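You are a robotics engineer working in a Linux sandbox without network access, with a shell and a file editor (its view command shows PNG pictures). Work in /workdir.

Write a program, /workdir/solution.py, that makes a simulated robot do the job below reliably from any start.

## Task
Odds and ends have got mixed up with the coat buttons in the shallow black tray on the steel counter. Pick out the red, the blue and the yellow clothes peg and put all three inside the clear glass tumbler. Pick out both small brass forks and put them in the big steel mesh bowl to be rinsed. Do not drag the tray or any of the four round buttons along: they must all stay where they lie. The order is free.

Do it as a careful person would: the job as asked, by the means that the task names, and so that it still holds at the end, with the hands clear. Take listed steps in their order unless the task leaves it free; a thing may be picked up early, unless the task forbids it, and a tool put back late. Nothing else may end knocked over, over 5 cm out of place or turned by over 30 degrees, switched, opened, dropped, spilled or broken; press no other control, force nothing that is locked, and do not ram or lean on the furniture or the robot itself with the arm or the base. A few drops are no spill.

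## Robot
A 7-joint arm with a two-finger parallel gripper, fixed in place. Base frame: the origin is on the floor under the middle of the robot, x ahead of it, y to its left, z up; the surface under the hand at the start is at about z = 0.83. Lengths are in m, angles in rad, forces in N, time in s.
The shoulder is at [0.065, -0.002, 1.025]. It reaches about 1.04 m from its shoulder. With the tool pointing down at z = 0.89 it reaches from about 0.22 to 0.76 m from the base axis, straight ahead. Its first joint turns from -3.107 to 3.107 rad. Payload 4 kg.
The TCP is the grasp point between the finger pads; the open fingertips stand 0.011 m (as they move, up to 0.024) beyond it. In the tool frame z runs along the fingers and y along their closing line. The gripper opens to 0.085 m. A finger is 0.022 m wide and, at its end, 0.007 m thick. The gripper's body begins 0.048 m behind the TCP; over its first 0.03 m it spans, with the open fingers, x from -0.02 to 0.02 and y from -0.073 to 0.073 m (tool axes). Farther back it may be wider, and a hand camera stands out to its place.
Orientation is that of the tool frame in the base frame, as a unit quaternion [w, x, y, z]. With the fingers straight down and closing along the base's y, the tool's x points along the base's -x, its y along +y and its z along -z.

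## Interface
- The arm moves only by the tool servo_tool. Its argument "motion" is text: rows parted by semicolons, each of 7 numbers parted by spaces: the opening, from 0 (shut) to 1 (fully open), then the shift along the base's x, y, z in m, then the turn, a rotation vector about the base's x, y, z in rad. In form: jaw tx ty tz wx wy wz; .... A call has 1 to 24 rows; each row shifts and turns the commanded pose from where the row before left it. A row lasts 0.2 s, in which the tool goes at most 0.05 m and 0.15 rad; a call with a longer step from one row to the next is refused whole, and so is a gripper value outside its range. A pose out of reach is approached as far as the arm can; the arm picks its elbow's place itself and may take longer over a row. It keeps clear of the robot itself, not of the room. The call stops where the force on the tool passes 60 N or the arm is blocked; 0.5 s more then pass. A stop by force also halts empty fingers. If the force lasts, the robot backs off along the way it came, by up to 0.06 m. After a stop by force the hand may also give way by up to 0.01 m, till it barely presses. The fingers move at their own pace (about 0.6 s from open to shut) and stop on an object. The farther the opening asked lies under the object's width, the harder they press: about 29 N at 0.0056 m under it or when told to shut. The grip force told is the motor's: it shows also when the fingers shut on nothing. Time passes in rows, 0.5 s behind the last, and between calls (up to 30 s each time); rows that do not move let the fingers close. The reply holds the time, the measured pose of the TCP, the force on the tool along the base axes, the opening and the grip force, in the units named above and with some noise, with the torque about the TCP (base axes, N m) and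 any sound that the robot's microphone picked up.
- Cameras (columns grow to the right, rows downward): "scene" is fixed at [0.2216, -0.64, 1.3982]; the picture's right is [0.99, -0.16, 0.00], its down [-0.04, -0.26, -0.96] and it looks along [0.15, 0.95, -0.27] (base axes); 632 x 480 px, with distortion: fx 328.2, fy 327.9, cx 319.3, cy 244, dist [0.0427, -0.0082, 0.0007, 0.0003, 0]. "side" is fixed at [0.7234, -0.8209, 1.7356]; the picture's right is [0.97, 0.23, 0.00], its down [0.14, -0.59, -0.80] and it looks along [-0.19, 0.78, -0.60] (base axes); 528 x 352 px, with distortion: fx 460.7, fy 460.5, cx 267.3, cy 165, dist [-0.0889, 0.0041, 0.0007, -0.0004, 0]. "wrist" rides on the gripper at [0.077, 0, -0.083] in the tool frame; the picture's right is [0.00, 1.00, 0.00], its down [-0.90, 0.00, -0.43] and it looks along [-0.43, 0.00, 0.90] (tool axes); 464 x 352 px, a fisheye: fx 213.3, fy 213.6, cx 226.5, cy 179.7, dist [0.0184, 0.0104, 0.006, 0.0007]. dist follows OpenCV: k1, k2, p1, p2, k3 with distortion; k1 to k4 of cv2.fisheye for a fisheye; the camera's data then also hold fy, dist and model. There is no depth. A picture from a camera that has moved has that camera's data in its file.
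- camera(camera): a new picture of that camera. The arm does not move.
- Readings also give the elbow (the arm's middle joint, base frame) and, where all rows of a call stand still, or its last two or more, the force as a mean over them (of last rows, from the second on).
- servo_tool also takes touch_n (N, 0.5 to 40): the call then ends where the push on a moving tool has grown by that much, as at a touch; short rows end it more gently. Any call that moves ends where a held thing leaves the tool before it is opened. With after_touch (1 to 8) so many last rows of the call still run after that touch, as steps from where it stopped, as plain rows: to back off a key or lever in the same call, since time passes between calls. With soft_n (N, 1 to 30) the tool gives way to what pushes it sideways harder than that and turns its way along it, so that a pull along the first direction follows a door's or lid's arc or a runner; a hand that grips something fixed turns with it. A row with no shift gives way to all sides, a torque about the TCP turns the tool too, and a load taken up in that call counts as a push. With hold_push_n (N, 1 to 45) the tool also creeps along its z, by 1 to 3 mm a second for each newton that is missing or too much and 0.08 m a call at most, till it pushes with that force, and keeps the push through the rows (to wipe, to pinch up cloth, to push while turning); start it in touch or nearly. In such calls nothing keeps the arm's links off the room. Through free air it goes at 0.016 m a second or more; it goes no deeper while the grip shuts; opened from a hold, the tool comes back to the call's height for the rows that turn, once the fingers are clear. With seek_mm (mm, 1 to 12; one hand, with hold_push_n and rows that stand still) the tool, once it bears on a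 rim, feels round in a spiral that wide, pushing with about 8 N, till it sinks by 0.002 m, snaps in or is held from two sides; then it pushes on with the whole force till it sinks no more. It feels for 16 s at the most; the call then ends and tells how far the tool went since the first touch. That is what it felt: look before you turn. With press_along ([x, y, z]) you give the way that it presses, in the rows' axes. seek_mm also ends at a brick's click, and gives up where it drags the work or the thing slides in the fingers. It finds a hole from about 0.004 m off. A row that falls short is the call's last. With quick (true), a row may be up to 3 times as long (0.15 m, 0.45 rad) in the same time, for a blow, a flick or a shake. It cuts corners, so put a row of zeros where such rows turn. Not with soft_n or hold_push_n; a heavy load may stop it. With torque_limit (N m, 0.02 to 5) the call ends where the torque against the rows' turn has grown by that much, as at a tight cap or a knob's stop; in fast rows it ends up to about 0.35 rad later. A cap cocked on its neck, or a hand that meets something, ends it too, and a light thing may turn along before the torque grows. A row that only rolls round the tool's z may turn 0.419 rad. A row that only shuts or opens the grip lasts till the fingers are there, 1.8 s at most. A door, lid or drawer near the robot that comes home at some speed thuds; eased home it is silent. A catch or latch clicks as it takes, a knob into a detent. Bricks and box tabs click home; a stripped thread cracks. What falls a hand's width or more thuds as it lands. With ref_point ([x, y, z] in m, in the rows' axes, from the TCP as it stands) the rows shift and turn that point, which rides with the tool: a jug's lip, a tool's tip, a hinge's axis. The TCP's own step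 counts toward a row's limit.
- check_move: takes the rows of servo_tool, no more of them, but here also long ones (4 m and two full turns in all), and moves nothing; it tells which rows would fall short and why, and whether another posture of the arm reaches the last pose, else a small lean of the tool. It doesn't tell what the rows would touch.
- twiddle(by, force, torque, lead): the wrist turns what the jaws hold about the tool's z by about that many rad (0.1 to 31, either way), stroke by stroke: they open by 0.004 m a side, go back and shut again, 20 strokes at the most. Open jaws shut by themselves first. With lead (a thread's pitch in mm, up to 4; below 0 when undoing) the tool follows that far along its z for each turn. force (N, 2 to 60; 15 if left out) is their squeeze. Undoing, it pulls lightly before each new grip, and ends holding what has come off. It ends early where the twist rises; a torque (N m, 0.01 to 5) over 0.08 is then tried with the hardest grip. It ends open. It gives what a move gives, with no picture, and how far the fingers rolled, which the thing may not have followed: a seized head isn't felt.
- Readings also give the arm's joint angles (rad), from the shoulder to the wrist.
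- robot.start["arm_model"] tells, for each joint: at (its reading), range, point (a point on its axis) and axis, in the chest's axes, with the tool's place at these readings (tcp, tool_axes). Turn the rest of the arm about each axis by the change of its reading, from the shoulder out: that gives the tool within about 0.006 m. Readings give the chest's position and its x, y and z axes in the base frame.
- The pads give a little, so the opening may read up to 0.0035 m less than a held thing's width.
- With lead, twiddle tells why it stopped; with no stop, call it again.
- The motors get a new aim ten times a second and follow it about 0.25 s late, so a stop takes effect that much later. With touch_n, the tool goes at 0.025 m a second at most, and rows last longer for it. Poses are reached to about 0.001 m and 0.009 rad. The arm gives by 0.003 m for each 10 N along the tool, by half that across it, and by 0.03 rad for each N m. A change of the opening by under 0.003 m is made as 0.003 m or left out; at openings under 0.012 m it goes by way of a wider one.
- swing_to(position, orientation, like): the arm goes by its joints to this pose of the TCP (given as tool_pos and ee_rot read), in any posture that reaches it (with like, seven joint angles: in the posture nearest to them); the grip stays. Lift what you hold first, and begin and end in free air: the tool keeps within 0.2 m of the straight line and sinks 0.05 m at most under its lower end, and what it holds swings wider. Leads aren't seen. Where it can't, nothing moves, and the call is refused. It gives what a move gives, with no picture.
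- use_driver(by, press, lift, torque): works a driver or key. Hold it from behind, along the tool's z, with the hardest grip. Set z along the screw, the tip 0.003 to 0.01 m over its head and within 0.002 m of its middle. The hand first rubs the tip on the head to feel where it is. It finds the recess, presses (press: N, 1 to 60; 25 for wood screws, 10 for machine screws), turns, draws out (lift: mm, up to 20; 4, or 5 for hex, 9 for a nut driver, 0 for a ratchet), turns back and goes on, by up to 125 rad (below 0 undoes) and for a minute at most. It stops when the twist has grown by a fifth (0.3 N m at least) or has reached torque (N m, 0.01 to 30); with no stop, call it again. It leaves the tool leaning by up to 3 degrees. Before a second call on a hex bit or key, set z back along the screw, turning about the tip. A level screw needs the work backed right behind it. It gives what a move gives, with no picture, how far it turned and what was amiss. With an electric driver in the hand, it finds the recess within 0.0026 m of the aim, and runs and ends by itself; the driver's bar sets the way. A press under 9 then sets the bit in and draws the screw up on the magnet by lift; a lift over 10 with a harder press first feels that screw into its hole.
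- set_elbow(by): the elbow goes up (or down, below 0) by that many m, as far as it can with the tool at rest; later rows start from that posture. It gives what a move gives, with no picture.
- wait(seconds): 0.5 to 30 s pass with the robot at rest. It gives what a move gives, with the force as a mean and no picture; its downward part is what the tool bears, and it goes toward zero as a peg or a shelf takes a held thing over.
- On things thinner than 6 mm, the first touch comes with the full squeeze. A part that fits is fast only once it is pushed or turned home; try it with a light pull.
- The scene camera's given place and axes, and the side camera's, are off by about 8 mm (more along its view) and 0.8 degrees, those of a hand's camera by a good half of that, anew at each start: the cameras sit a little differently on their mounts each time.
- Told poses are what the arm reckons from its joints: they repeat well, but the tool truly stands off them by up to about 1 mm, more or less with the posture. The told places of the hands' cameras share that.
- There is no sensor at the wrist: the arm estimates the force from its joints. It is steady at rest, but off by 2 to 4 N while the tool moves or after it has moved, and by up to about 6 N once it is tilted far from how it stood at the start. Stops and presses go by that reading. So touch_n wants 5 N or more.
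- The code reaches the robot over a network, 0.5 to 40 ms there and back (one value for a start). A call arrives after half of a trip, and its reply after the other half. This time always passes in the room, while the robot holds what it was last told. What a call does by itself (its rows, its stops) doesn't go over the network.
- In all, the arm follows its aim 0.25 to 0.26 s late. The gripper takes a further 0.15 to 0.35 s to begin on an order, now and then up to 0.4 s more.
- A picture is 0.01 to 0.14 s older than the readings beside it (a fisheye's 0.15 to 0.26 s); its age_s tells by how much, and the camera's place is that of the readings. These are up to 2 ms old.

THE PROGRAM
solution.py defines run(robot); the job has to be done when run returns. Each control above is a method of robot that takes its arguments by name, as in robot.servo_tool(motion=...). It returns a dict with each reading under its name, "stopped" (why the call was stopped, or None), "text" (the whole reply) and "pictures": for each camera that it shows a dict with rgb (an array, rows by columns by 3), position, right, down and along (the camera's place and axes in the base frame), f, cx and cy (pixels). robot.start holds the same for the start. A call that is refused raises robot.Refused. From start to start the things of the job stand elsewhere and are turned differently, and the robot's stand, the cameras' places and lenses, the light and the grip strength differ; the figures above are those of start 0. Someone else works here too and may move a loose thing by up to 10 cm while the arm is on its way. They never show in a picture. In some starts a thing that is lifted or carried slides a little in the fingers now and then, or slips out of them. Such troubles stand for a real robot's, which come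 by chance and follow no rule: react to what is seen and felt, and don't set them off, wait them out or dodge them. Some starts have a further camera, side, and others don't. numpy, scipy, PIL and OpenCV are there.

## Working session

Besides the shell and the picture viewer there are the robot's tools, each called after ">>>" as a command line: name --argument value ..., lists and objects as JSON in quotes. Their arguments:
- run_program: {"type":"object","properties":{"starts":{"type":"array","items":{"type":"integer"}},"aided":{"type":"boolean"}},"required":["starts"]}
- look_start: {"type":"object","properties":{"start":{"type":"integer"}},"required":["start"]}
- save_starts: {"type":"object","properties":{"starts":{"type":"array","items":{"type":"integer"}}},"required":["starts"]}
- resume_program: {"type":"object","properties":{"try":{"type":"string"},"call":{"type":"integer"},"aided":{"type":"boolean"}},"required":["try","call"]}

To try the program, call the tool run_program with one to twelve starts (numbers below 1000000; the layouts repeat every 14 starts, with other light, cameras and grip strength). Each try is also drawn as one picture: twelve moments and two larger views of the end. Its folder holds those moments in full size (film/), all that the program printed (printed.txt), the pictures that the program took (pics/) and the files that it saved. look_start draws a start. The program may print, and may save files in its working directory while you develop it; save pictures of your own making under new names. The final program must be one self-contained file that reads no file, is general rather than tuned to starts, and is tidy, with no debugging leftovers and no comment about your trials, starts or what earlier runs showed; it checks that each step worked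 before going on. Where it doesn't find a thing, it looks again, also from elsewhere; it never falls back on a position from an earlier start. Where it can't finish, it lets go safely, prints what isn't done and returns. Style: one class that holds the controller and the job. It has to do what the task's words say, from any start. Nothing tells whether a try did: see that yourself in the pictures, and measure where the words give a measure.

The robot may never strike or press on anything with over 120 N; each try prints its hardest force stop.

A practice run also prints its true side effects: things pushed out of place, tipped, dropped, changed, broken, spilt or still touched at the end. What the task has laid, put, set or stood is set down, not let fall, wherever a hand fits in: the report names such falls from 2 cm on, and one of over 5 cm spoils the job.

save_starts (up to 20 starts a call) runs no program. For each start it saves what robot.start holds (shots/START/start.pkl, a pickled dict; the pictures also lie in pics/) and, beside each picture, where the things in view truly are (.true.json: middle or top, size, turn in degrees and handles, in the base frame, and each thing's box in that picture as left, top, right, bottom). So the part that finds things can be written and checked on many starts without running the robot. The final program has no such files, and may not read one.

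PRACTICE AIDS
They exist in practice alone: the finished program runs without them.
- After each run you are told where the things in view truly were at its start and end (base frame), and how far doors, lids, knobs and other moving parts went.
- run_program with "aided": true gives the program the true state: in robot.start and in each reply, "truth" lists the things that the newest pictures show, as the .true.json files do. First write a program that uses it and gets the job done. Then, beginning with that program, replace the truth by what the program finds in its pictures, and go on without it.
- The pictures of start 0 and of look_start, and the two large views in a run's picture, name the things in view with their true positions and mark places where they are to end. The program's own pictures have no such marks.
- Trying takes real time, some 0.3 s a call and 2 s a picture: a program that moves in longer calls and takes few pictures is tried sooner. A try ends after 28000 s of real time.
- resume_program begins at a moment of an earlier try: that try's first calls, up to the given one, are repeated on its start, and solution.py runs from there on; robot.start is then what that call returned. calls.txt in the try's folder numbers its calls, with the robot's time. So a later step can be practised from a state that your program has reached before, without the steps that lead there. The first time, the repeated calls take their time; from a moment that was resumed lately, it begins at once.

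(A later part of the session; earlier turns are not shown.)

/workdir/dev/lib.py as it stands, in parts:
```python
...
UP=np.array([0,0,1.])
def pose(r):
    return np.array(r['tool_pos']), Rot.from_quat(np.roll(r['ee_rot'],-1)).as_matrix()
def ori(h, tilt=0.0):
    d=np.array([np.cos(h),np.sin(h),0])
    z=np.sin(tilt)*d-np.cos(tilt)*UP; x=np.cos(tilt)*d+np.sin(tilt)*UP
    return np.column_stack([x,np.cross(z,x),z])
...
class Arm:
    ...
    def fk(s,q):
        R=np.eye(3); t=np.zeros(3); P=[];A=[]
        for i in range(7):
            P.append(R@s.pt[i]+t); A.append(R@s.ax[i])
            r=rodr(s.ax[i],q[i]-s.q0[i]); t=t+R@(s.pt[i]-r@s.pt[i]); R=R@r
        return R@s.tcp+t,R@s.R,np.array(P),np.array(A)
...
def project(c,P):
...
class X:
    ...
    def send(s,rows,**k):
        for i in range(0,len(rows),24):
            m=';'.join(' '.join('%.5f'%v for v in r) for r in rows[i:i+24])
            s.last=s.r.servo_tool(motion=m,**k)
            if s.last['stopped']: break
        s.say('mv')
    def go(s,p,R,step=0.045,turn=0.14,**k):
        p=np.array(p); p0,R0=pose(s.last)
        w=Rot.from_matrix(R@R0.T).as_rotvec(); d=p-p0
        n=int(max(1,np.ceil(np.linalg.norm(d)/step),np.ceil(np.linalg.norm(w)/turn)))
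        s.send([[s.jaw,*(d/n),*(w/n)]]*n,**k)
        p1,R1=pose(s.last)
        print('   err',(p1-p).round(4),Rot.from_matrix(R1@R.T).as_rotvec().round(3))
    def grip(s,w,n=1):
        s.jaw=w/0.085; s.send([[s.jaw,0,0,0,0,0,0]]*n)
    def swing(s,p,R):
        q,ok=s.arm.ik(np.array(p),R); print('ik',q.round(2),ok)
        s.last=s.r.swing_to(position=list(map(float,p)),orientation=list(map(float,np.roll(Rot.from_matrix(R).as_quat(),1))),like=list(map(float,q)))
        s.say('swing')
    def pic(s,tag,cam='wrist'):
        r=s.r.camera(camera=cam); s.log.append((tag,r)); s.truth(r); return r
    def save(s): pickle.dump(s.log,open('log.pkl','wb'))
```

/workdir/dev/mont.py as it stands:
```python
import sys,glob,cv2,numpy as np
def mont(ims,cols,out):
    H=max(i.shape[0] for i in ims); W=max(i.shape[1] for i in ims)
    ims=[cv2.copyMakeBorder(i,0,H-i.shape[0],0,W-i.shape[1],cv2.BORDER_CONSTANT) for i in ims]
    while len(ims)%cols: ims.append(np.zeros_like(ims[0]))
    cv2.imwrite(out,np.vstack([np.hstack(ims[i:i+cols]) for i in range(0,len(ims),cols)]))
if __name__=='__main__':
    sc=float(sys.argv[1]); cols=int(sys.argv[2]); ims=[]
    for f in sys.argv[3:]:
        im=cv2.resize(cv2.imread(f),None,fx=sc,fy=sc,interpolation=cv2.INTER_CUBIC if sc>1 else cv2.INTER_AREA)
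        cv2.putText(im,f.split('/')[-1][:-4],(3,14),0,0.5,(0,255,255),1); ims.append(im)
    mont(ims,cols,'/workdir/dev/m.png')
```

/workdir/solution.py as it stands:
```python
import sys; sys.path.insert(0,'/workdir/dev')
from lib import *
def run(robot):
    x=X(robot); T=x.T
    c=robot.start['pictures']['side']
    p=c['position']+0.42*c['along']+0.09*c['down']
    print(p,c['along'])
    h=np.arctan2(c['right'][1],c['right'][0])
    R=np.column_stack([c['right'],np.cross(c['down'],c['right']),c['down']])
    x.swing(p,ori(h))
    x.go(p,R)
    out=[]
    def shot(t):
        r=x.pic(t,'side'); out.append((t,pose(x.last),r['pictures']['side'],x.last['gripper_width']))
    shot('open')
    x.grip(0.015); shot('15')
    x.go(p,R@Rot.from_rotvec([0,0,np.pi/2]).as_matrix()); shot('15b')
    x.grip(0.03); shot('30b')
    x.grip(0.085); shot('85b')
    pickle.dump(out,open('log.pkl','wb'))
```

>>> run_program --starts '[1]' --aided true

```text
start 1: the program crashed; ended at 0 s after 1 calls; force stops 0; side effects: none; picture: runs/004_start1/film.png
truly, at the start (base frame, m): red clothes peg middle [0.494, 0.077, 0.839], turned -45.0 degrees; glass tumbler middle [0.675, -0.13, 0.885], turned 123.0 degrees; blue clothes peg middle [0.567, 0.013, 0.839], turned 45.0 degrees; yellow clothes peg middle [0.613, 0.194, 0.839], turned 45.0 degrees; brass fruit fork middle [0.672, 0.142, 0.836], turned -15.0 degrees; mesh rinsing bowl middle [0.364, 0.294, 0.893], turned -45.0 degrees; brass fruit fork middle [0.583, 0.11, 0.836], turned -45.0 degrees; grey coat button middle [0.506, 0.025, 0.837], turned -45.0 degrees; white coat button middle [0.523, 0.12, 0.837], turned -45.0 degrees; brown coat button middle [0.643, 0.099, 0.837], turned -45.0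 degrees; green coat button middle [0.668, 0.195, 0.837], turned -45.0 degrees; blue clothes peg one arm middle [0.557, 0.021, 0.839], turned to -0.0 degrees (shut 0.0, open 24.0)
truly, at the end (base frame, m): red clothes peg middle [0.494, 0.077, 0.839], turned -45.0 degrees; glass tumbler middle [0.675, -0.13, 0.885], turned 123.0 degrees; blue clothes peg middle [0.567, 0.013, 0.839], turned 45.0 degrees; yellow clothes peg middle [0.613, 0.194, 0.839], turned 45.0 degrees; brass fruit fork middle [0.672, 0.142, 0.836], turned -15.0 degrees; mesh rinsing bowl middle [0.364, 0.294, 0.893], turned -45.0 degrees; brass fruit fork middle [0.583, 0.11, 0.836], turned -45.0 degrees; grey coat button middle [0.506, 0.025, 0.837], turned -45.0 degrees; white coat button middle [0.523, 0.12, 0.837], turned -45.0 degrees; brown coat button middle [0.643, 0.099, 0.837], turned -45.0 degrees; green coat button middle [0.668, 0.195, 0.837], turned -45.0 degrees; blue clothes peg one arm middle [0.557, 0.021, 0.839], turned to -0.0 degrees (shut 0.0, open 24.0)
truly, parts that move: blue clothes peg one arm turns from 0 (shut) to 24 (open) degrees: -0 at the start, -0 to -0 on the way, -0 at the end
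[ 0.597864 -0.326821  1.138706] [-0.2796  0.7427 -0.6085]
ik [-0.55  1.1   0.   -0.3  -0.    2.32  0.91] False
Traceback (most recent call last):
  File "solution.py", line 10, in run
    x.swing(p,ori(h))
    ~~~~~~~^^^^^^^^^^
  File "/workdir/dev/lib.py", line 89, in swing
    s.last=s.r.swing_to(position=list(map(float,p)),orientation=list(map(float,np.roll(Rot.from_matrix(R).as_quat(),1))),like=list(map(float,q)))
           ~~~~~~~~~~~~^^^^^^^^^^^^^^^^^^^^^^^^^^^^^^^^^^^^^^^^^^^^^^^^^^^^^^^^^^^^^^^^^^^^^^^^^^^^^^^^^^^^^^^^^^^^^^^^^^^^^^^^^^^^^^^^^^^^^^^^^^
Refused: it found no way there; nothing moved
```

```bash
cd /workdir; sed -i "s/x.swing(p,ori(h))/x.swing([0.45,-0.25,1.12],ori(h))/; s/0.42\*c\['along'\]+0.09\*c\['down'\]/0.45*c['along']+0.11*c['down']/" solution.py
```

```text
(no output)
```

>>> run_program --starts '[1]' --aided true

```text
start 1: the program ran to its end; ended at 19 s after 11 calls; force stops 0; side effects: none; picture: runs/005_start1/film.png
truly, at the start (base frame, m): red clothes peg middle [0.494, 0.077, 0.839], turned -45.0 degrees; glass tumbler middle [0.675, -0.13, 0.885], turned 123.0 degrees; blue clothes peg middle [0.567, 0.013, 0.839], turned 45.0 degrees; yellow clothes peg middle [0.613, 0.194, 0.839], turned 45.0 degrees; brass fruit fork middle [0.672, 0.142, 0.836], turned -15.0 degrees; mesh rinsing bowl middle [0.364, 0.294, 0.893], turned -45.0 degrees; brass fruit fork middle [0.583, 0.11, 0.836], turned -45.0 degrees; grey coat button middle [0.506, 0.025, 0.837], turned -45.0 degrees; white coat button middle [0.523, 0.12, 0.837], turned -45.0 degrees; brown coat button middle [0.643, 0.099, 0.837], turned -45.0 degrees; green coat button middle [0.668, 0.195, 0.837], turned -45.0 degrees;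 blue clothes peg one arm middle [0.557, 0.021, 0.839], turned to -0.0 degrees (shut 0.0, open 24.0)
truly, at the end (base frame, m): red clothes peg middle [0.494, 0.077, 0.839], turned -45.0 degrees; glass tumbler middle [0.675, -0.13, 0.885], turned 123.0 degrees; blue clothes peg middle [0.567, 0.013, 0.839], turned 45.0 degrees; yellow clothes peg middle [0.613, 0.194, 0.839], turned 45.0 degrees; brass fruit fork middle [0.672, 0.142, 0.836], turned -15.0 degrees; mesh rinsing bowl middle [0.364, 0.294, 0.893], turned -45.0 degrees; brass fruit fork middle [0.583, 0.11, 0.836], turned -45.0 degrees; grey coat button middle [0.506, 0.025, 0.837], turned -45.0 degrees; white coat button middle [0.523, 0.12, 0.837], turned -45.0 degrees; brown coat button middle [0.643, 0.099, 0.837], turned -45.0 degrees; green coat button middle [0.668, 0.195, 0.837], turned -45.0 degrees; pink scouring wad middle [0.787, -0.267, 0.858]; rolled rubber gloves middle [0.878, -0.362, 0.847]; dish soap block middle [0.834, -0.141, 0.848], turned -45.0 degrees; soap dish middle [0.834, -0.141, 0.838], turned -45.0 degrees; navy lidded jar cap middle [0.955, -0.219, 0.91], turned -45.0 degrees
truly, parts that move: blue clothes peg one arm turns from 0 (shut) to 24 (open) degrees: -0 at the start, -0 to -0 on the way, -0 at the end; red clothes peg one arm turns from 0 (shut) to 24 (open) degrees: -0 at the start, -0 to -0 on the way, -0 at the end
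[ 0.593764 -0.31593   1.104579] [-0.2796  0.7427 -0.6085]
ik [-0.57  0.36  0.    1.17 -0.    1.61  0.93] True
swing 10.3 [0.4498, -0.2501, 1.12] F [-0.4, -1.7, 0.5] w 0.0852 0.1 q [-0.581, 0.36, -0.014, 1.178, 0.007, 1.6, 0.927] None []
mv 11.8 [0.5937, -0.3156, 1.1045] F [-3.1, -0.1, -0.4] w 0.0852 0.0 q [-0.23, 0.442, 0.103, 1.299, 0.527, 1.038, 0.485] None []
   err [-0.0001  0.0003 -0.0001] [ 0.007  0.008 -0.003]
mv 13.2 [0.5937, -0.3157, 1.1046] F [-2.1, 0.2, -0.3] w 0.0144 0.0 q [-0.23, 0.442, 0.103, 1.302, 0.527, 1.035, 0.485] None ['mean force: [-2.28, 0.26, -0.27]']
mv 16.2 [0.5943, -0.3161, 1.1042] F [-1.7, -0.5, -0.7] w 0.0147 0.1 q [-0.021, 0.454, 0.436, 1.321, 0.353, 0.974, -0.969] None []
   err [ 0.0005 -0.0002 -0.0004] [-0.007  0.005 -0.001]
mv 17.6 [0.5945, -0.3161, 1.1047] F [-2.0, -0.4, -0.9] w 0.0297 0.0 q [-0.021, 0.454, 0.435, 1.319, 0.353, 0.974, -0.97] None ['mean force: [-1.95, -0.45, -0.95]']
mv 19.2 [0.5945, -0.3161, 1.1047] F [-1.9, -0.5, -0.9] w 0.0852 0.0 q [-0.021, 0.454, 0.435, 1.319, 0.353, 0.974, -0.97] None ['mean force: [-1.95, -0.45, -0.9]']
```

```bash
cd /workdir/dev; cat > t2.py <<'EOF'
from lib import *
from mont import mont
L=pickle.load(open('/workdir/runs/005_start1/log.pkl','rb'))
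ims=[]
for t,(p,R),c,w in L[1:4]:
    res=0.0004
    a,b=np.meshgrid(np.arange(-0.12,0.12,res),np.arange(-0.28,0.05,res))
    ax=R[:,0] if 'b' not in t else R[:,1]
    P=p+a[...,None]*ax+b[...,None]*R[:,2]
    uv=project(c,P).astype(np.float32)
    im=cv2.remap(c['rgb'],uv[...,0],uv[...,1],cv2.INTER_CUBIC)[...,::-1].copy()
    im=(255*(im/255.)**0.6).astype(np.uint8)
    ov=im.copy()
    for k in np.arange(-0.12,0.12,0.02): cv2.line(ov,(int((k+.12)/res),0),(int((k+.12)/res),900),(0,255,255) if abs(k)>1e-3 else (0,0,255),1)
    for k in np.arange(-0.28,0.05,0.02): cv2.line(ov,(0,int((k+.28)/res)),(900,int((k+.28)/res)),(0,255,255) if abs(k)>1e-3 else (0,0,255),1)
    ims.append(cv2.addWeighted(im,.65,ov,.35,0))
mont(ims,3,'/workdir/dev/m.png')
EOF
python3 t2.py
```

```text
(no output)
```

View /workdir/dev/m.png

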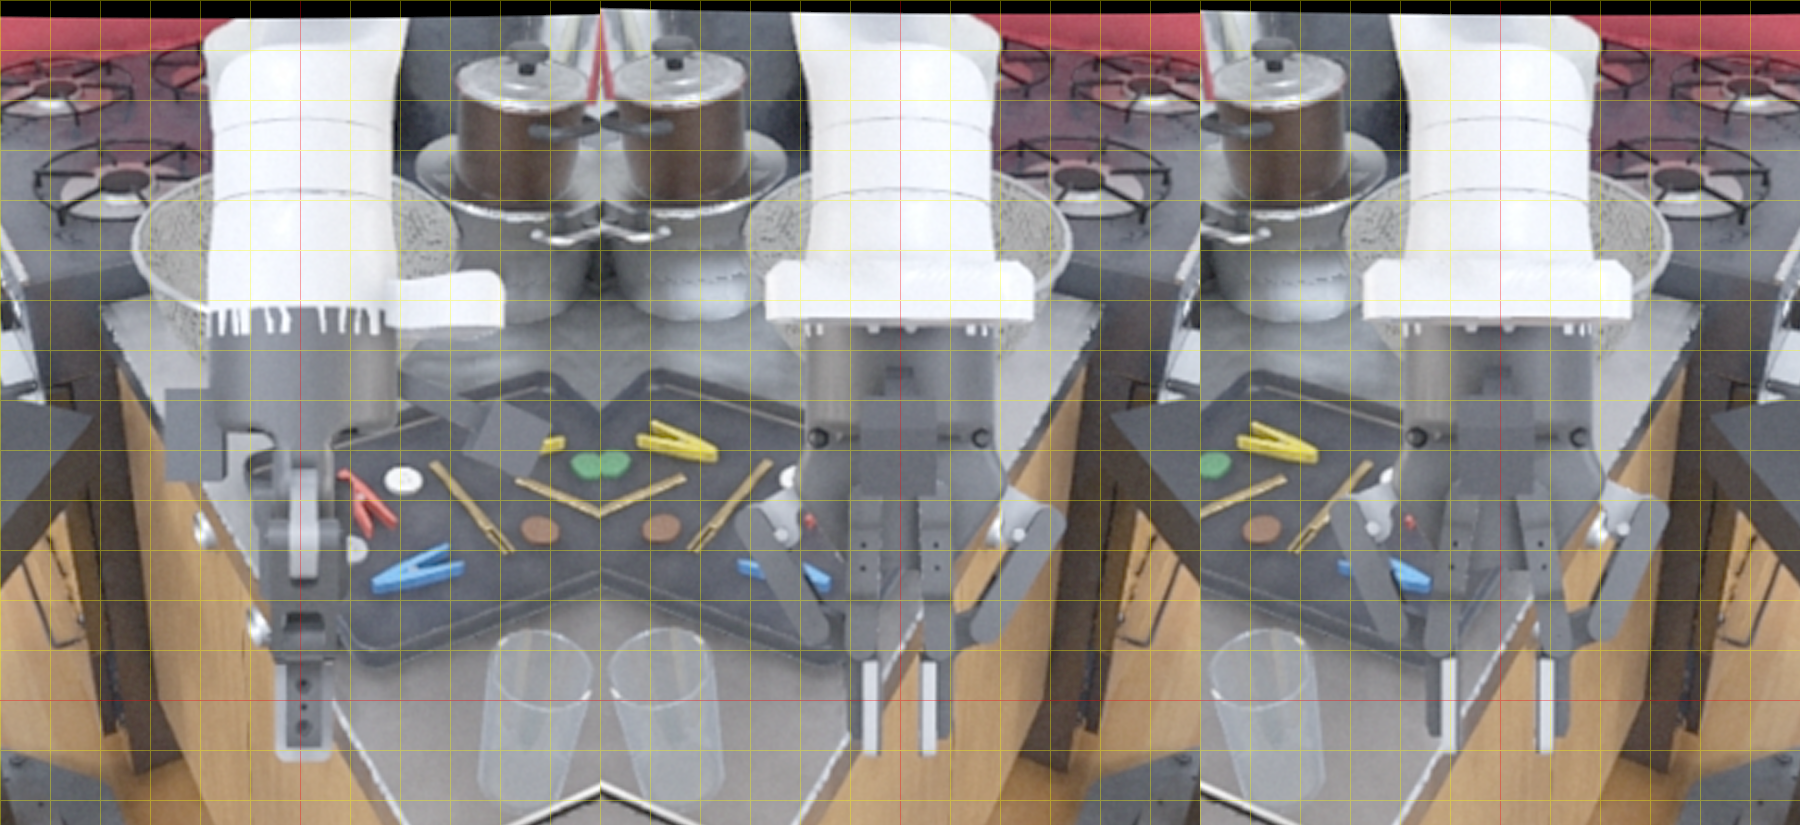

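```bash
cd /workdir; cat > solution.py <<'EOF'
import sys; sys.path.insert(0,'/workdir/dev')
from lib import *
def peg(x,name,a,b,s,depth,flip=False):
    T=x.T; t=T[name+' clothes peg']; h=np.radians(t['yaw']); d=np.array([np.cos(h),np.sin(h),0]); l=np.cross(UP,d)
    c=np.array(t['centre'])+0.006*l; c[2]=0.834
    if flip: d=-d; h=h-np.pi if h>0 else h+np.pi
    R=ori(h,a); corner=c+(-0.036+s)*d+0.001*UP
    p=corner-R@np.array([-0.011,0,0.024])
    x.jaw=(0.04 if flip else 0.03)/0.085
    x.go(p+0.15*UP,ori(h,0.3))
    x.go(p+0.03*UP,R); x.pic('pre')
    x.go(p,R,step=0.01); x.pic('at'); x.pic('at','side')
    x.grip(0.0); x.pic('grip')
    pc=R.T@(c+0.0055*UP-p); pd=R.T@d
    x.go(p+0.15*UP,R,step=0.03); x.pic('lift'); x.pic('lift','side')
    print(x.T[name+' clothes peg'])
    g=np.array(T['glass tumbler']['centre']); g[2]=0.94
    hg=np.radians(T['yellow clothes peg']['yaw']) if name=='blue' else x.hg
    x.hg=hg
    hr=np.arctan2(g[1],g[0])+np.radians(100)
    R2=ori(hr,-b)
    p2=g-R2@pc+(0.036-0.06-depth)*UP
    x.go([p[0],p[1],1.06],ori(hr,0))
    x.go(p2+0.09*UP,R2); x.pic('over'); x.pic('over','side')
    print(x.T[name+' clothes peg'])
    x.go(p2,R2,step=0.015); x.pic('in'); x.pic('in','side')
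    print(x.T[name+' clothes peg'])
    x.grip(0.032 if flip else 0.022); x.pic('rel'); x.pic('rel','side')
    print(x.T[name+' clothes peg'])
    x.go(p2+0.09*UP,R2,step=0.03)
    x.go([p[0],p[1],1.06],ori(hr,0))
def run(robot):
    x=X(robot); T=x.T
    c=(np.array(T['red clothes peg']['centre'])+np.array(T['yellow clothes peg']['centre'])+np.array(T['blue clothes peg']['centre']))/3
    h=np.radians(T['blue clothes peg']['yaw'])
    x.swing([c[0]-.05,c[1]-.05,1.12],ori(h)); x.pic('a')
    try:
        peg(x,'blue',np.radians(50),np.radians(35),0.010,-0.03)
        peg(x,'yellow',np.radians(50),np.radians(35),0.010,0.0)
        peg(x,'red',np.radians(35),np.radians(45),0.010,-0.005,True)
    finally: x.save()
EOF
```

```text
(no output)
```

>>> run_program --starts '[1]' --aided true

```text
start 1: the program ran to its end; ended at 66 s after 71 calls; force stops 0; side effects: none; picture: runs/006_start1/film.png
truly, at the start (base frame, m): red clothes peg middle [0.494, 0.077, 0.839], turned -45.0 degrees; glass tumbler middle [0.675, -0.13, 0.885], turned 123.0 degrees; blue clothes peg middle [0.567, 0.013, 0.839], turned 45.0 degrees; yellow clothes peg middle [0.613, 0.194, 0.839], turned 45.0 degrees; brass fruit fork middle [0.672, 0.142, 0.836], turned -15.0 degrees; mesh rinsing bowl middle [0.364, 0.294, 0.893], turned -45.0 degrees; brass fruit fork middle [0.583, 0.11, 0.836], turned -45.0 degrees; grey coat button middle [0.506, 0.025, 0.837], turned -45.0 degrees; white coat button middle [0.523, 0.12, 0.837], turned -45.0 degrees; brown coat button middle [0.643, 0.099, 0.837], turned -45.0 degrees; green coat button middle [0.668, 0.195, 0.837], turned -45.0 degrees; blue clothes peg one arm middle [0.557, 0.021, 0.839], turned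 to -0.0 degrees (shut 0.0, open 24.0)
truly, at the end (base frame, m): red clothes peg middle [0.665, -0.111, 0.923], turned 26.0 degrees; glass tumbler middle [0.677, -0.128, 0.885], turned 125.0 degrees; blue clothes peg middle [0.689, -0.122, 0.871], turned -79.0 degrees; yellow clothes peg middle [0.677, -0.123, 0.871], turned -90.0 degrees; brass fruit fork middle [0.672, 0.142, 0.836], turned -15.0 degrees; mesh rinsing bowl middle [0.364, 0.294, 0.893], turned -45.0 degrees; brass fruit fork middle [0.583, 0.11, 0.836], turned -45.0 degrees; grey coat button middle [0.506, 0.025, 0.837], turned -45.0 degrees; white coat button middle [0.523, 0.12, 0.837], turned -45.0 degrees; brown coat button middle [0.643, 0.099, 0.837], turned -45.0 degrees; green coat button middle [0.668, 0.195, 0.837], turned -45.0 degrees; baking tray middle [0.583, 0.11, 0.842], turned 45.0 degrees; red clothes peg one arm middle [0.677, -0.111, 0.921], turned to 21.0 degrees (shut 0.0, open 24.0); yellow clothes peg one arm middle [0.665, -0.122, 0.873], turned to -0.0 degrees (shut 0.0, open 24.0); blue clothes peg one arm middle [0.689, -0.135, 0.872], turned to -0.0 degrees (shut 0.0, open 24.0); blue lidded jar cap middle [0.739, 0.28, 0.965], turned -45.0 degrees
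truly, parts that move: blue clothes peg one arm turns from 0 (shut) to 24 (open) degrees: -0 at the start, -0 to -0 on the way, -0 at the end; red clothes peg one arm turns from 0 (shut) to 24 (open) degrees: -0 at the start, -0 to 24 on the way, 21 at the end; yellow clothes peg one arm turns from 0 (shut) to 24 (open) degrees: -0 at the start, -0 to -0 on the way, -0 at the end
 0.745, -0.984, 1.236, 0.318, 1.573, 1.96] None []
   err [ 0.0003 -0.0016  0.0004] [0.007 0.005 0.007]
mv 51.4 [0.5207, 0.0604, 0.8903] F [0.0, -1.0, 1.9] w 0.0399 0.1 q [-0.522, 1.063, -0.963, 1.215, 0.293, 1.527, 2.04] None []
   err [ 0.0007  0.0009 -0.0007] [-0.006  0.     0.002]
mv 52.5 [0.5201, 0.0586, 0.8613] F [-0.4, -0.2, 1.2] w 0.0399 0.0 q [-0.532, 1.103, -0.948, 1.244, 0.311, 1.468, 2.058] None []
   err [ 0.0001 -0.0009  0.0003] [ 0.004 -0.001 -0.001]
mv 53.8 [0.5201, 0.0586, 0.8615] F [-0.3, -0.2, 1.4] w 0.0132 23.9 q [-0.532, 1.101, -0.949, 1.246, 0.311, 1.468, 2.058] None ['mean force: [-0.4, -0.12, 1.35]', 'heard: thud']
mv 55.5 [0.5196, 0.06, 1.0116] F [-0.3, -1.2, 0.5] w 0.0132 23.8 q [-0.503, 0.927, -1.007, 1.042, 0.195, 1.775, 1.993] None []
   err [-0.0004  0.0005  0.0006] [-0.005 -0.002 -0.005]
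{'name': 'red clothes peg', 'centre': [0.493, 0.079, 0.989], 'size': [0.072, 0.012, 0.011], 'yaw': -34.0, 'tilt': 0, 'foot_top_z': [0.984, 0.995]}
mv 57.7 [0.5207, 0.0592, 1.0589] F [-0.4, -0.5, -1.9] w 0.0132 23.2 q [-0.337, 0.473, -0.757, 1.333, 0.319, 1.457, 1.162] None []
   err [ 0.0007 -0.0003 -0.0011] [ 0.001 -0.001  0.004]
mv 59.6 [0.6774, -0.1126, 1.0456] F [-3.6, 0.0, -1.1] w 0.0132 23.5 q [0.026, 0.888, -0.396, 0.817, 1.045, 1.735, 1.274] None []
   err [ 0.0002 -0.0004  0.0006] [ 0.005  0.003 -0.001]
{'name': 'red clothes peg', 'centre': [0.671, -0.129, 1.01], 'size': [0.072, 0.012, 0.011], 'yaw': -39.0, 'tilt': 80, 'foot_top_z': [0.973, 1.046]}
mv 61.6 [0.6771, -0.1124, 0.9596] F [-3.2, 0.5, 8.2] w 0.0129 23.6 q [0.019, 0.946, -0.372, 0.99, 1.045, 1.588, 1.094] None []
   err [-0.0001 -0.0002  0.0046] [-0.006 -0.006 -0.005]
{'name': 'red clothes peg', 'centre': [0.67, -0.13, 0.924], 'size': [0.072, 0.012, 0.011], 'yaw': -26.0, 'tilt': 83, 'foot_top_z': [0.887, 0.96]}
mv 63.3 [0.677, -0.1123, 0.9596] F [-2.3, 0.4, 0.5] w 0.0324 0.0 q [0.021, 0.944, -0.37, 0.991, 1.045, 1.587, 1.093] None ['mean force: [-2.32, 0.34, 1.03]']
{'name': 'red clothes peg', 'centre': [0.665, -0.111, 0.923], 'size': [0.072, 0.012, 0.011], 'yaw': 26.0, 'tilt': 95, 'foot_top_z': [0.886, 0.959]}
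mv 64.5 [0.6776, -0.1113, 1.0403] F [-2.8, -0.4, -1.2] w 0.0324 0.2 q [0.038, 0.888, -0.361, 0.824, 1.019, 1.717, 1.271] None []
   err [ 0.0004  0.0009 -0.0047] [ 0.007  0.004 -0.003]
mv 66.4 [0.5201, 0.0592, 1.0606] F [-0.5, -0.5, 0.8] w 0.0324 0.0 q [-0.333, 0.468, -0.752, 1.332, 0.318, 1.459, 1.166] None []
   err [ 0.0001 -0.0003  0.0006] [-0.    -0.003  0.005]
```

```bash
cd /workdir; grep -v '^   err' runs/006_start1/printed.txt | cut -c1-210 | head -40; python3 dev/mont.py 0.85 5 $(ls runs/006_start1/pics/*wrist.png | tail -21 | grep -v xxx | awk 'NR%7!=1')
```

```text
ik [ 0.1   0.33  0.    1.22 -0.    1.59  0.69] True
swing 9.6 [0.508, 0.0449, 1.1201] F [0.2, -2.3, -0.2] w 0.0852 0.1 q [0.094, 0.328, -0.007, 1.223, 0.005, 1.59, 0.684] None []
mv 11.3 [0.5363, -0.0092, 1.0088] F [-0.6, 0.0, 0.6] w 0.0303 0.1 q [-0.194, 0.314, -0.019, 1.651, -0.279, 1.026, 1.087] None []
mv 13.3 [0.5365, -0.0093, 0.8888] F [0.8, -0.8, 1.1] w 0.0303 0.1 q [-1.127, 0.803, -0.883, 2.136, -1.065, 0.281, 2.313] None []
mv 14.4 [0.5364, -0.0093, 0.8587] F [-0.2, 0.2, 2.0] w 0.0303 0.0 q [-1.133, 0.915, -0.913, 2.14, -1.073, 0.185, 2.382] None []
mv 15.9 [0.5362, -0.0094, 0.8586] F [-0.3, 0.3, 2.2] w 0.012 23.1 q [-1.134, 0.915, -0.913, 2.14, -1.073, 0.185, 2.382] None ['mean force: [-0.26, 0.38, 2.23]']
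mv 17.6 [0.5359, -0.0094, 1.009] F [0.1, -1.4, 0.5] w 0.0123 23.5 q [-1.114, 0.424, -0.778, 2.011, -0.901, 0.675, 1.901] None []
{'name': 'blue clothes peg', 'centre': [0.567, 0.013, 0.991], 'size': [0.072, 0.012, 0.011], 'yaw': 47.0, 'tilt': 1, 'foot_top_z': [0.985, 0.996]}
mv 20.2 [0.5378, -0.0088, 1.0604] F [-0.3, -0.5, 0.1] w 0.012 23.6 q [-0.337, 0.454, -0.52, 1.288, 0.222, 1.454, 1.393] None []
mv 21.8 [0.6745, -0.1134, 1.0745] F [-2.0, 0.5, -1.2] w 0.012 24.0 q [0.023, 0.841, -0.246, 0.677, 0.785, 1.744, 1.454] None []
{'name': 'blue clothes peg', 'centre': [0.681, -0.129, 1.035], 'size': [0.072, 0.012, 0.011], 'yaw': 81.0, 'tilt': 84, 'foot_top_z': [0.998, 1.071]}
mv 23.6 [0.6751, -0.1146, 0.9852] F [-1.9, 0.4, -0.3] w 0.012 23.7 q [0.007, 0.857, -0.237, 0.941, 0.787, 1.522, 1.267] None []
{'name': 'blue clothes peg', 'centre': [0.682, -0.13, 0.946], 'size': [0.072, 0.012, 0.011], 'yaw': 73.0, 'tilt': 85, 'foot_top_z': [0.909, 0.982]}
mv 24.8 [0.6751, -0.1142, 0.9854] F [-2.0, 0.1, -0.3] w 0.0216 0.1 q [0.007, 0.857, -0.237, 0.941, 0.785, 1.522, 1.269] None ['mean force: [-1.99, 0.15, -0.25]']
{'name': 'blue clothes peg', 'centre': [0.682, -0.123, 0.87], 'size': [0.072, 0.012, 0.011], 'yaw': 171.0, 'tilt': 68, 'foot_top_z': [0.835, 0.906]}
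mv 26.0 [0.6757, -0.1145, 1.0747] F [-1.9, 0.8, -1.9] w 0.0216 0.1 q [0.024, 0.829, -0.229, 0.695, 0.77, 1.723, 1.449] None []
mv 28.3 [0.5368, -0.0093, 1.0594] F [-1.2, -0.2, 0.4] w 0.0216 0.0 q [-0.34, 0.459, -0.524, 1.285, 0.223, 1.459, 1.396] None []
mv 30.0 [0.5824, 0.1721, 1.0092] F [-0.9, -0.6, 0.1] w 0.0297 0.1 q [-0.03, 0.463, -0.401, 1.464, 0.052, 0.984, 0.45] None []
mv 32.6 [0.5819, 0.1725, 0.8889] F [-0.1, -0.7, 2.1] w 0.0297 0.0 q [-0.637, 0.845, -0.963, 2.136, -0.098, -0.218, 0.993] None []
mv 34.0 [0.5819, 0.1709, 0.859] F [-1.4, 0.5, 3.7] w 0.0297 0.2 q [-0.616, 0.925, -0.929, 2.149, -0.058, -0.291, 1.014] None []
mv 35.4 [0.5817, 0.171, 0.8587] F [-1.5, 0.5, 3.8] w 0.012 23.6 q [-0.616, 0.925, -0.927, 2.149, -0.058, -0.291, 1.014] None ['mean force: [-1.47, 0.48, 3.74]']
mv 37.3 [0.583, 0.1716, 1.0085] F [-0.8, -0.3, 1.3] w 0.012 23.3 q [-0.764, 0.56, -1.105, 1.998, -0.162, 0.143, 0.86] None []
{'name': 'yellow clothes peg', 'centre': [0.614, 0.195, 0.989], 'size': [0.072, 0.012, 0.011], 'yaw': 47.0, 'tilt': 0, 'foot_top_z': [0.984, 0.995]}
mv 39.9 [0.5815, 0.1721, 1.0613] F [-0.9, -0.7, -1.0] w 0.0117 23.5 q [0.017, 0.677, -0.688, 0.97, 0.408, 1.611, 0.979] None []
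mv 41.8 [0.6759, -0.1155, 1.0433] F [-2.9, 0.4, -0.9] w 0.0117 23.9 q [-0.04, 0.855, -0.405, 0.784, 0.897, 1.696, 1.349] None []
{'name': 'yellow clothes peg', 'centre': [0.683, -0.132, 1.003], 'size': [0.072, 0.012, 0.011], 'yaw': 72.0, 'tilt': 85, 'foot_top_z': [0.967, 1.04]}
mv 43.6 [0.6751, -0.1142, 0.9566] F [-2.0, 0.2, 4.3] w 0.0111 22.8 q [-0.059, 0.895, -0.389, 0.984, 0.892, 1.517, 1.19] None []
{'name': 'yellow clothes peg', 'centre': [0.679, -0.131, 0.916], 'size': [0.072, 0.012, 0.011], 'yaw': 124.0, 'tilt': 85, 'foot_top_z': [0.879, 0.952]}
mv 44.9 [0.6754, -0.1133, 0.9559] F [-1.3, 0.0, 3.0] w 0.0216 0.1 q [-0.058, 0.899, -0.387, 0.981, 0.892, 1.518, 1.19] None ['mean force: [-1.83, 0.01, 3.62]']
{'name': 'yellow clothes peg', 'centre': [0.675, -0.129, 0.914], 'size': [0.072, 0.012, 0.011], 'yaw': 127.0, 'tilt': 86, 'foot_top_z': [0.877, 0.95]}
mv 46.1 [0.6744, -0.1137, 1.044] F [-1.4, 0.1, -1.7] w 0.0219 0.1 q [-0.045, 0.85, -0.415, 0.792, 0.897, 1.696, 1.34] None []
mv 48.1 [0.5818, 0.1729, 1.0602] F [-0.5, -0.9, 1.4] w 0.0219 0.1 q [0.019, 0.679, -0.689, 0.972, 0.415, 1.611, 0.977] None []
mv 50.1 [0.5203, 0.0579, 1.0114] F [-0.1, 0.7, 1.1] w 0.0399 0.1 q [-0.494, 0.745, -0.984, 1.236, 0.318, 1.573, 1.96] None []
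mv 51.4 [0.5207, 0.0604, 0.8903] F [0.0, -1.0, 1.9] w 0.0399 0.1 q [-0.522, 1.063, -0.963, 1.215, 0.293, 1.527, 2.04] None []
mv 52.5 [0.5201, 0.0586, 0.8613] F [-0.4, -0.2, 1.2] w 0.0399 0.0 q [-0.532, 1.103, -0.948, 1.244, 0.311, 1.468, 2.058] None []
mv 53.8 [0.5201, 0.0586, 0.8615] F [-0.3, -0.2, 1.4] w 0.0132 23.9 q [-0.532, 1.101, -0.949, 1.246, 0.311, 1.468, 2.058] None ['mean force: [-0.4, -0.12, 1.35]', 'heard: thud']
mv 55.5 [0.5196, 0.06, 1.0116] F [-0.3, -1.2, 0.5] w 0.0132 23.8 q [-0.503, 0.927, -1.007, 1.042, 0.195, 1.775, 1.993] None []
{'name': 'red clothes peg', 'centre': [0.493, 0.079, 0.989], 'size': [0.072, 0.012, 0.011], 'yaw': -34.0, 'tilt': 0, 'foot_top_z': [0.984, 0.995]}
mv 57.7 [0.5207, 0.0592, 1.0589] F [-0.4, -0.5, -1.9] w 0.0132 23.2 q [-0.337, 0.473, -0.757, 1.333, 0.319, 1.457, 1.162] None []
mv 59.6 [0.6774, -0.1126, 1.0456] F [-3.6, 0.0, -1.1] w 0.0132 23.5 q [0.026, 0.888, -0.396, 0.817, 1.045, 1.735, 1.274] None []
```

View /workdir/dev/m.png

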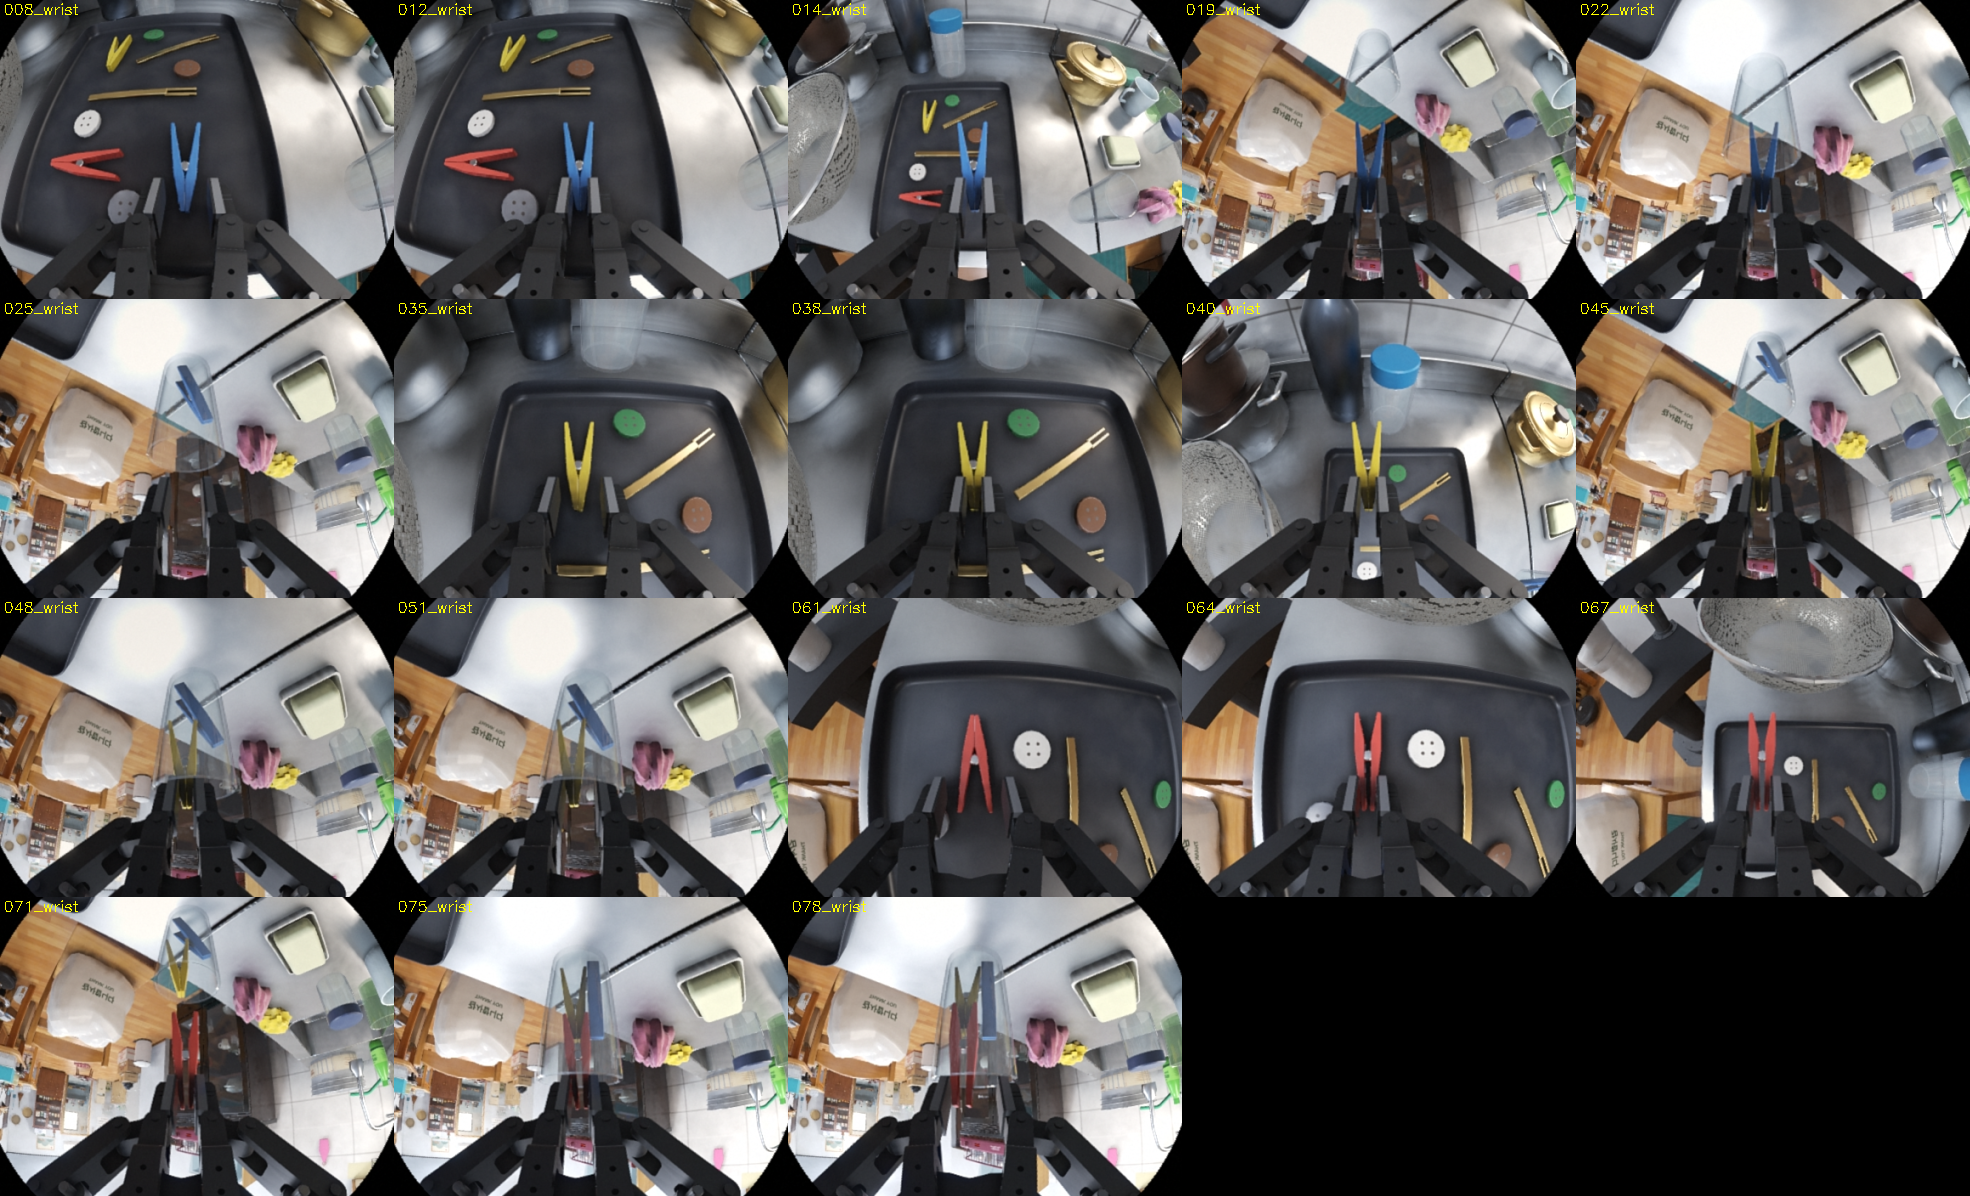

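```bash
cd /workdir/dev; cat > t3.py <<'EOF'
from lib import *
import re
st=pickle.load(open('/workdir/shots/1/start.pkl','rb')); A=Arm(st)
Q=[];P=[]
for f in ['003','006']:
  Q.append(None)
  for l in open(f'/workdir/runs/{f}_start1/printed.txt'):
    m=re.search(r' q (\[.*?\])',l)
    if m: 
        Q.append(np.array(eval(m.group(1)))); 
        p=np.array(eval(re.search(r'(\[.*?\])',l).group(1))); P.append(np.linalg.norm(A.fk(Q[-1])[0]-p))
print('fk err',np.max(P))
def follow(q,p1,R1,W,k=0,qr=None):
    p0,R0,_,_=A.fk(q); w=Rot.from_matrix(R1@R0.T).as_rotvec()
    n=int(max(1,np.ceil(np.linalg.norm(p1-p0)/.045),np.ceil(np.linalg.norm(w)/.14)))*2
    q=q.copy()
    for i in range(1,n+1):
        p=p0+(p1-p0)*i/n; R=Rot.from_rotvec(w*i/n).as_matrix()@R0
        for it in range(3):
            pp,RR,Pt,Ax=A.fk(q)
            e=np.r_[p-pp,Rot.from_matrix(R@RR.T).as_rotvec()]
            J=np.vstack([np.cross(Ax,pp-Pt).T,Ax.T])
            Jp=(W[:,None]*J.T)@np.linalg.inv(J@(W[:,None]*J.T)+1e-5*np.eye(6))
            q+=Jp@e
    return q
for a,b in zip(Q[:-1],Q[1:]):
    if a is None or b is None or np.abs(a-b).max()<0.05: continue
    p,R,_,_=A.fk(b)
    q=follow(a,p,R,np.ones(7))
    print(a[2],b[2],q[2].round(3),np.abs(q-b).max().round(3))
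EOF
python3 t3.py
```

```text
fk err 0.0012044563033027833
-0.01 -0.03 -0.024 0.006
-0.03 0.349 0.328 0.021
0.349 -0.042 -0.031 0.011
-0.042 -0.04 -0.036 0.004
-0.04 -0.047 -0.039 0.008
-0.047 -0.012 -0.007 0.005
-0.012 -0.017 -0.015 0.002
-0.017 -0.375 -0.41 0.035
-0.007 -0.019 -0.016 0.003
-0.019 -0.883 -0.466 0.417
-0.883 -0.913 -0.909 0.01
-0.913 -0.778 -0.76 0.018
-0.778 -0.52 -0.526 0.006
-0.52 -0.246 -0.258 0.012
-0.246 -0.237 -0.246 0.009
-0.237 -0.229 -0.238 0.009
-0.229 -0.524 -0.501 0.023
-0.524 -0.401 -0.409 0.008
-0.401 -0.963 -0.965 0.009
-0.963 -0.929 -0.931 0.007
-0.927 -1.105 -1.099 0.032
-1.105 -0.688 -0.719 0.031
-0.688 -0.405 -0.409 0.004
-0.405 -0.389 -0.404 0.015
-0.387 -0.415 -0.392 0.023
-0.415 -0.689 -0.692 0.003
-0.689 -0.984 -0.997 0.013
-0.984 -0.963 -0.944 0.019
-0.963 -0.948 -0.95 0.002
-0.949 -1.007 -1.016 0.009
-1.007 -0.757 -0.767 0.01
-0.757 -0.396 -0.382 0.014
-0.396 -0.372 -0.389 0.017
-0.37 -0.361 -0.377 0.016
-0.361 -0.752 -0.744 0.008
```

```bash
cd /workdir; cat > solution.py <<'EOF'
import sys; sys.path.insert(0,'/workdir/dev')
from lib import *
CAM=np.array([0.077,0,-0.083])
def run(robot):
    x=X(robot); T=x.T
    g=np.array(T['glass tumbler']['centre']); b=np.array(T['mesh rinsing bowl']['centre'])
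    h=np.radians(T['blue clothes peg']['yaw'])
    u=np.array([np.cos(h),np.sin(h),0]); v=np.cross(UP,u)
    c=np.array(T['blue clothes peg']['centre'])+0.08*u+0.056*v; c[2]=0
    out=[('start',robot.start['pictures'],pose(robot.start),robot.start['truth'])]
    cmd=[None,None]
    def view(tag,pos,dh,t,swing=False):
        R=ori(h+np.radians(dh),np.radians(t)); p=pos-R@CAM
        if swing: x.swing(p,R); cmd[:]=[p,R]; x.send([[1,0,0,0,0,0,0]])
        else:
            w=Rot.from_matrix(R@cmd[1].T).as_rotvec(); d=p-cmd[0]
            n=int(max(1,np.ceil(np.linalg.norm(d)/.045),np.ceil(np.linalg.norm(w)/.14)))
            x.send([[1,*(d/n),*(w/n)]]*n+[[1,0,0,0,0,0,0]]); cmd[:]=[p,R]
        p1,R1=pose(x.last); print('   err',(p1-p).round(4),Rot.from_matrix(R1@R.T).as_rotvec().round(3))
        r=x.pic(tag); out.append((tag,r['pictures'],pose(x.last),r['truth']))
        return r
    view('over',c-0.04*u+1.18*UP,0,25,True)
    for cam in robot.start['pictures']:
        if cam!='wrist':
            r=x.pic('fix',cam); out.append(('fix',r['pictures'],pose(x.last),r['truth']))
    view('c1',c+0.02*u-0.06*v+1.09*UP,-70,5)
    view('c2',c-0.10*u-0.02*v+1.07*UP,20,45)
    view('c3',c-0.0*u+0.08*v+1.12*UP,60,10)
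    view('bowl',c-0.04*u+0.2*v+1.2*UP,0,20)
    view('side',c-0.08*u-0.18*v+1.17*UP,0,30)
    g=np.array(T['glass tumbler']['centre']); g[2]=0
    az=np.degrees(np.arctan2(g[1],g[0]-0.06)-h)
    view('top',g+1.10*UP,az*0.6,25)
    x.send([[1,0,0,0,0,0,0]])
    pickle.dump(out,open('log.pkl','wb'))
EOF
```

```text
(no output)
```

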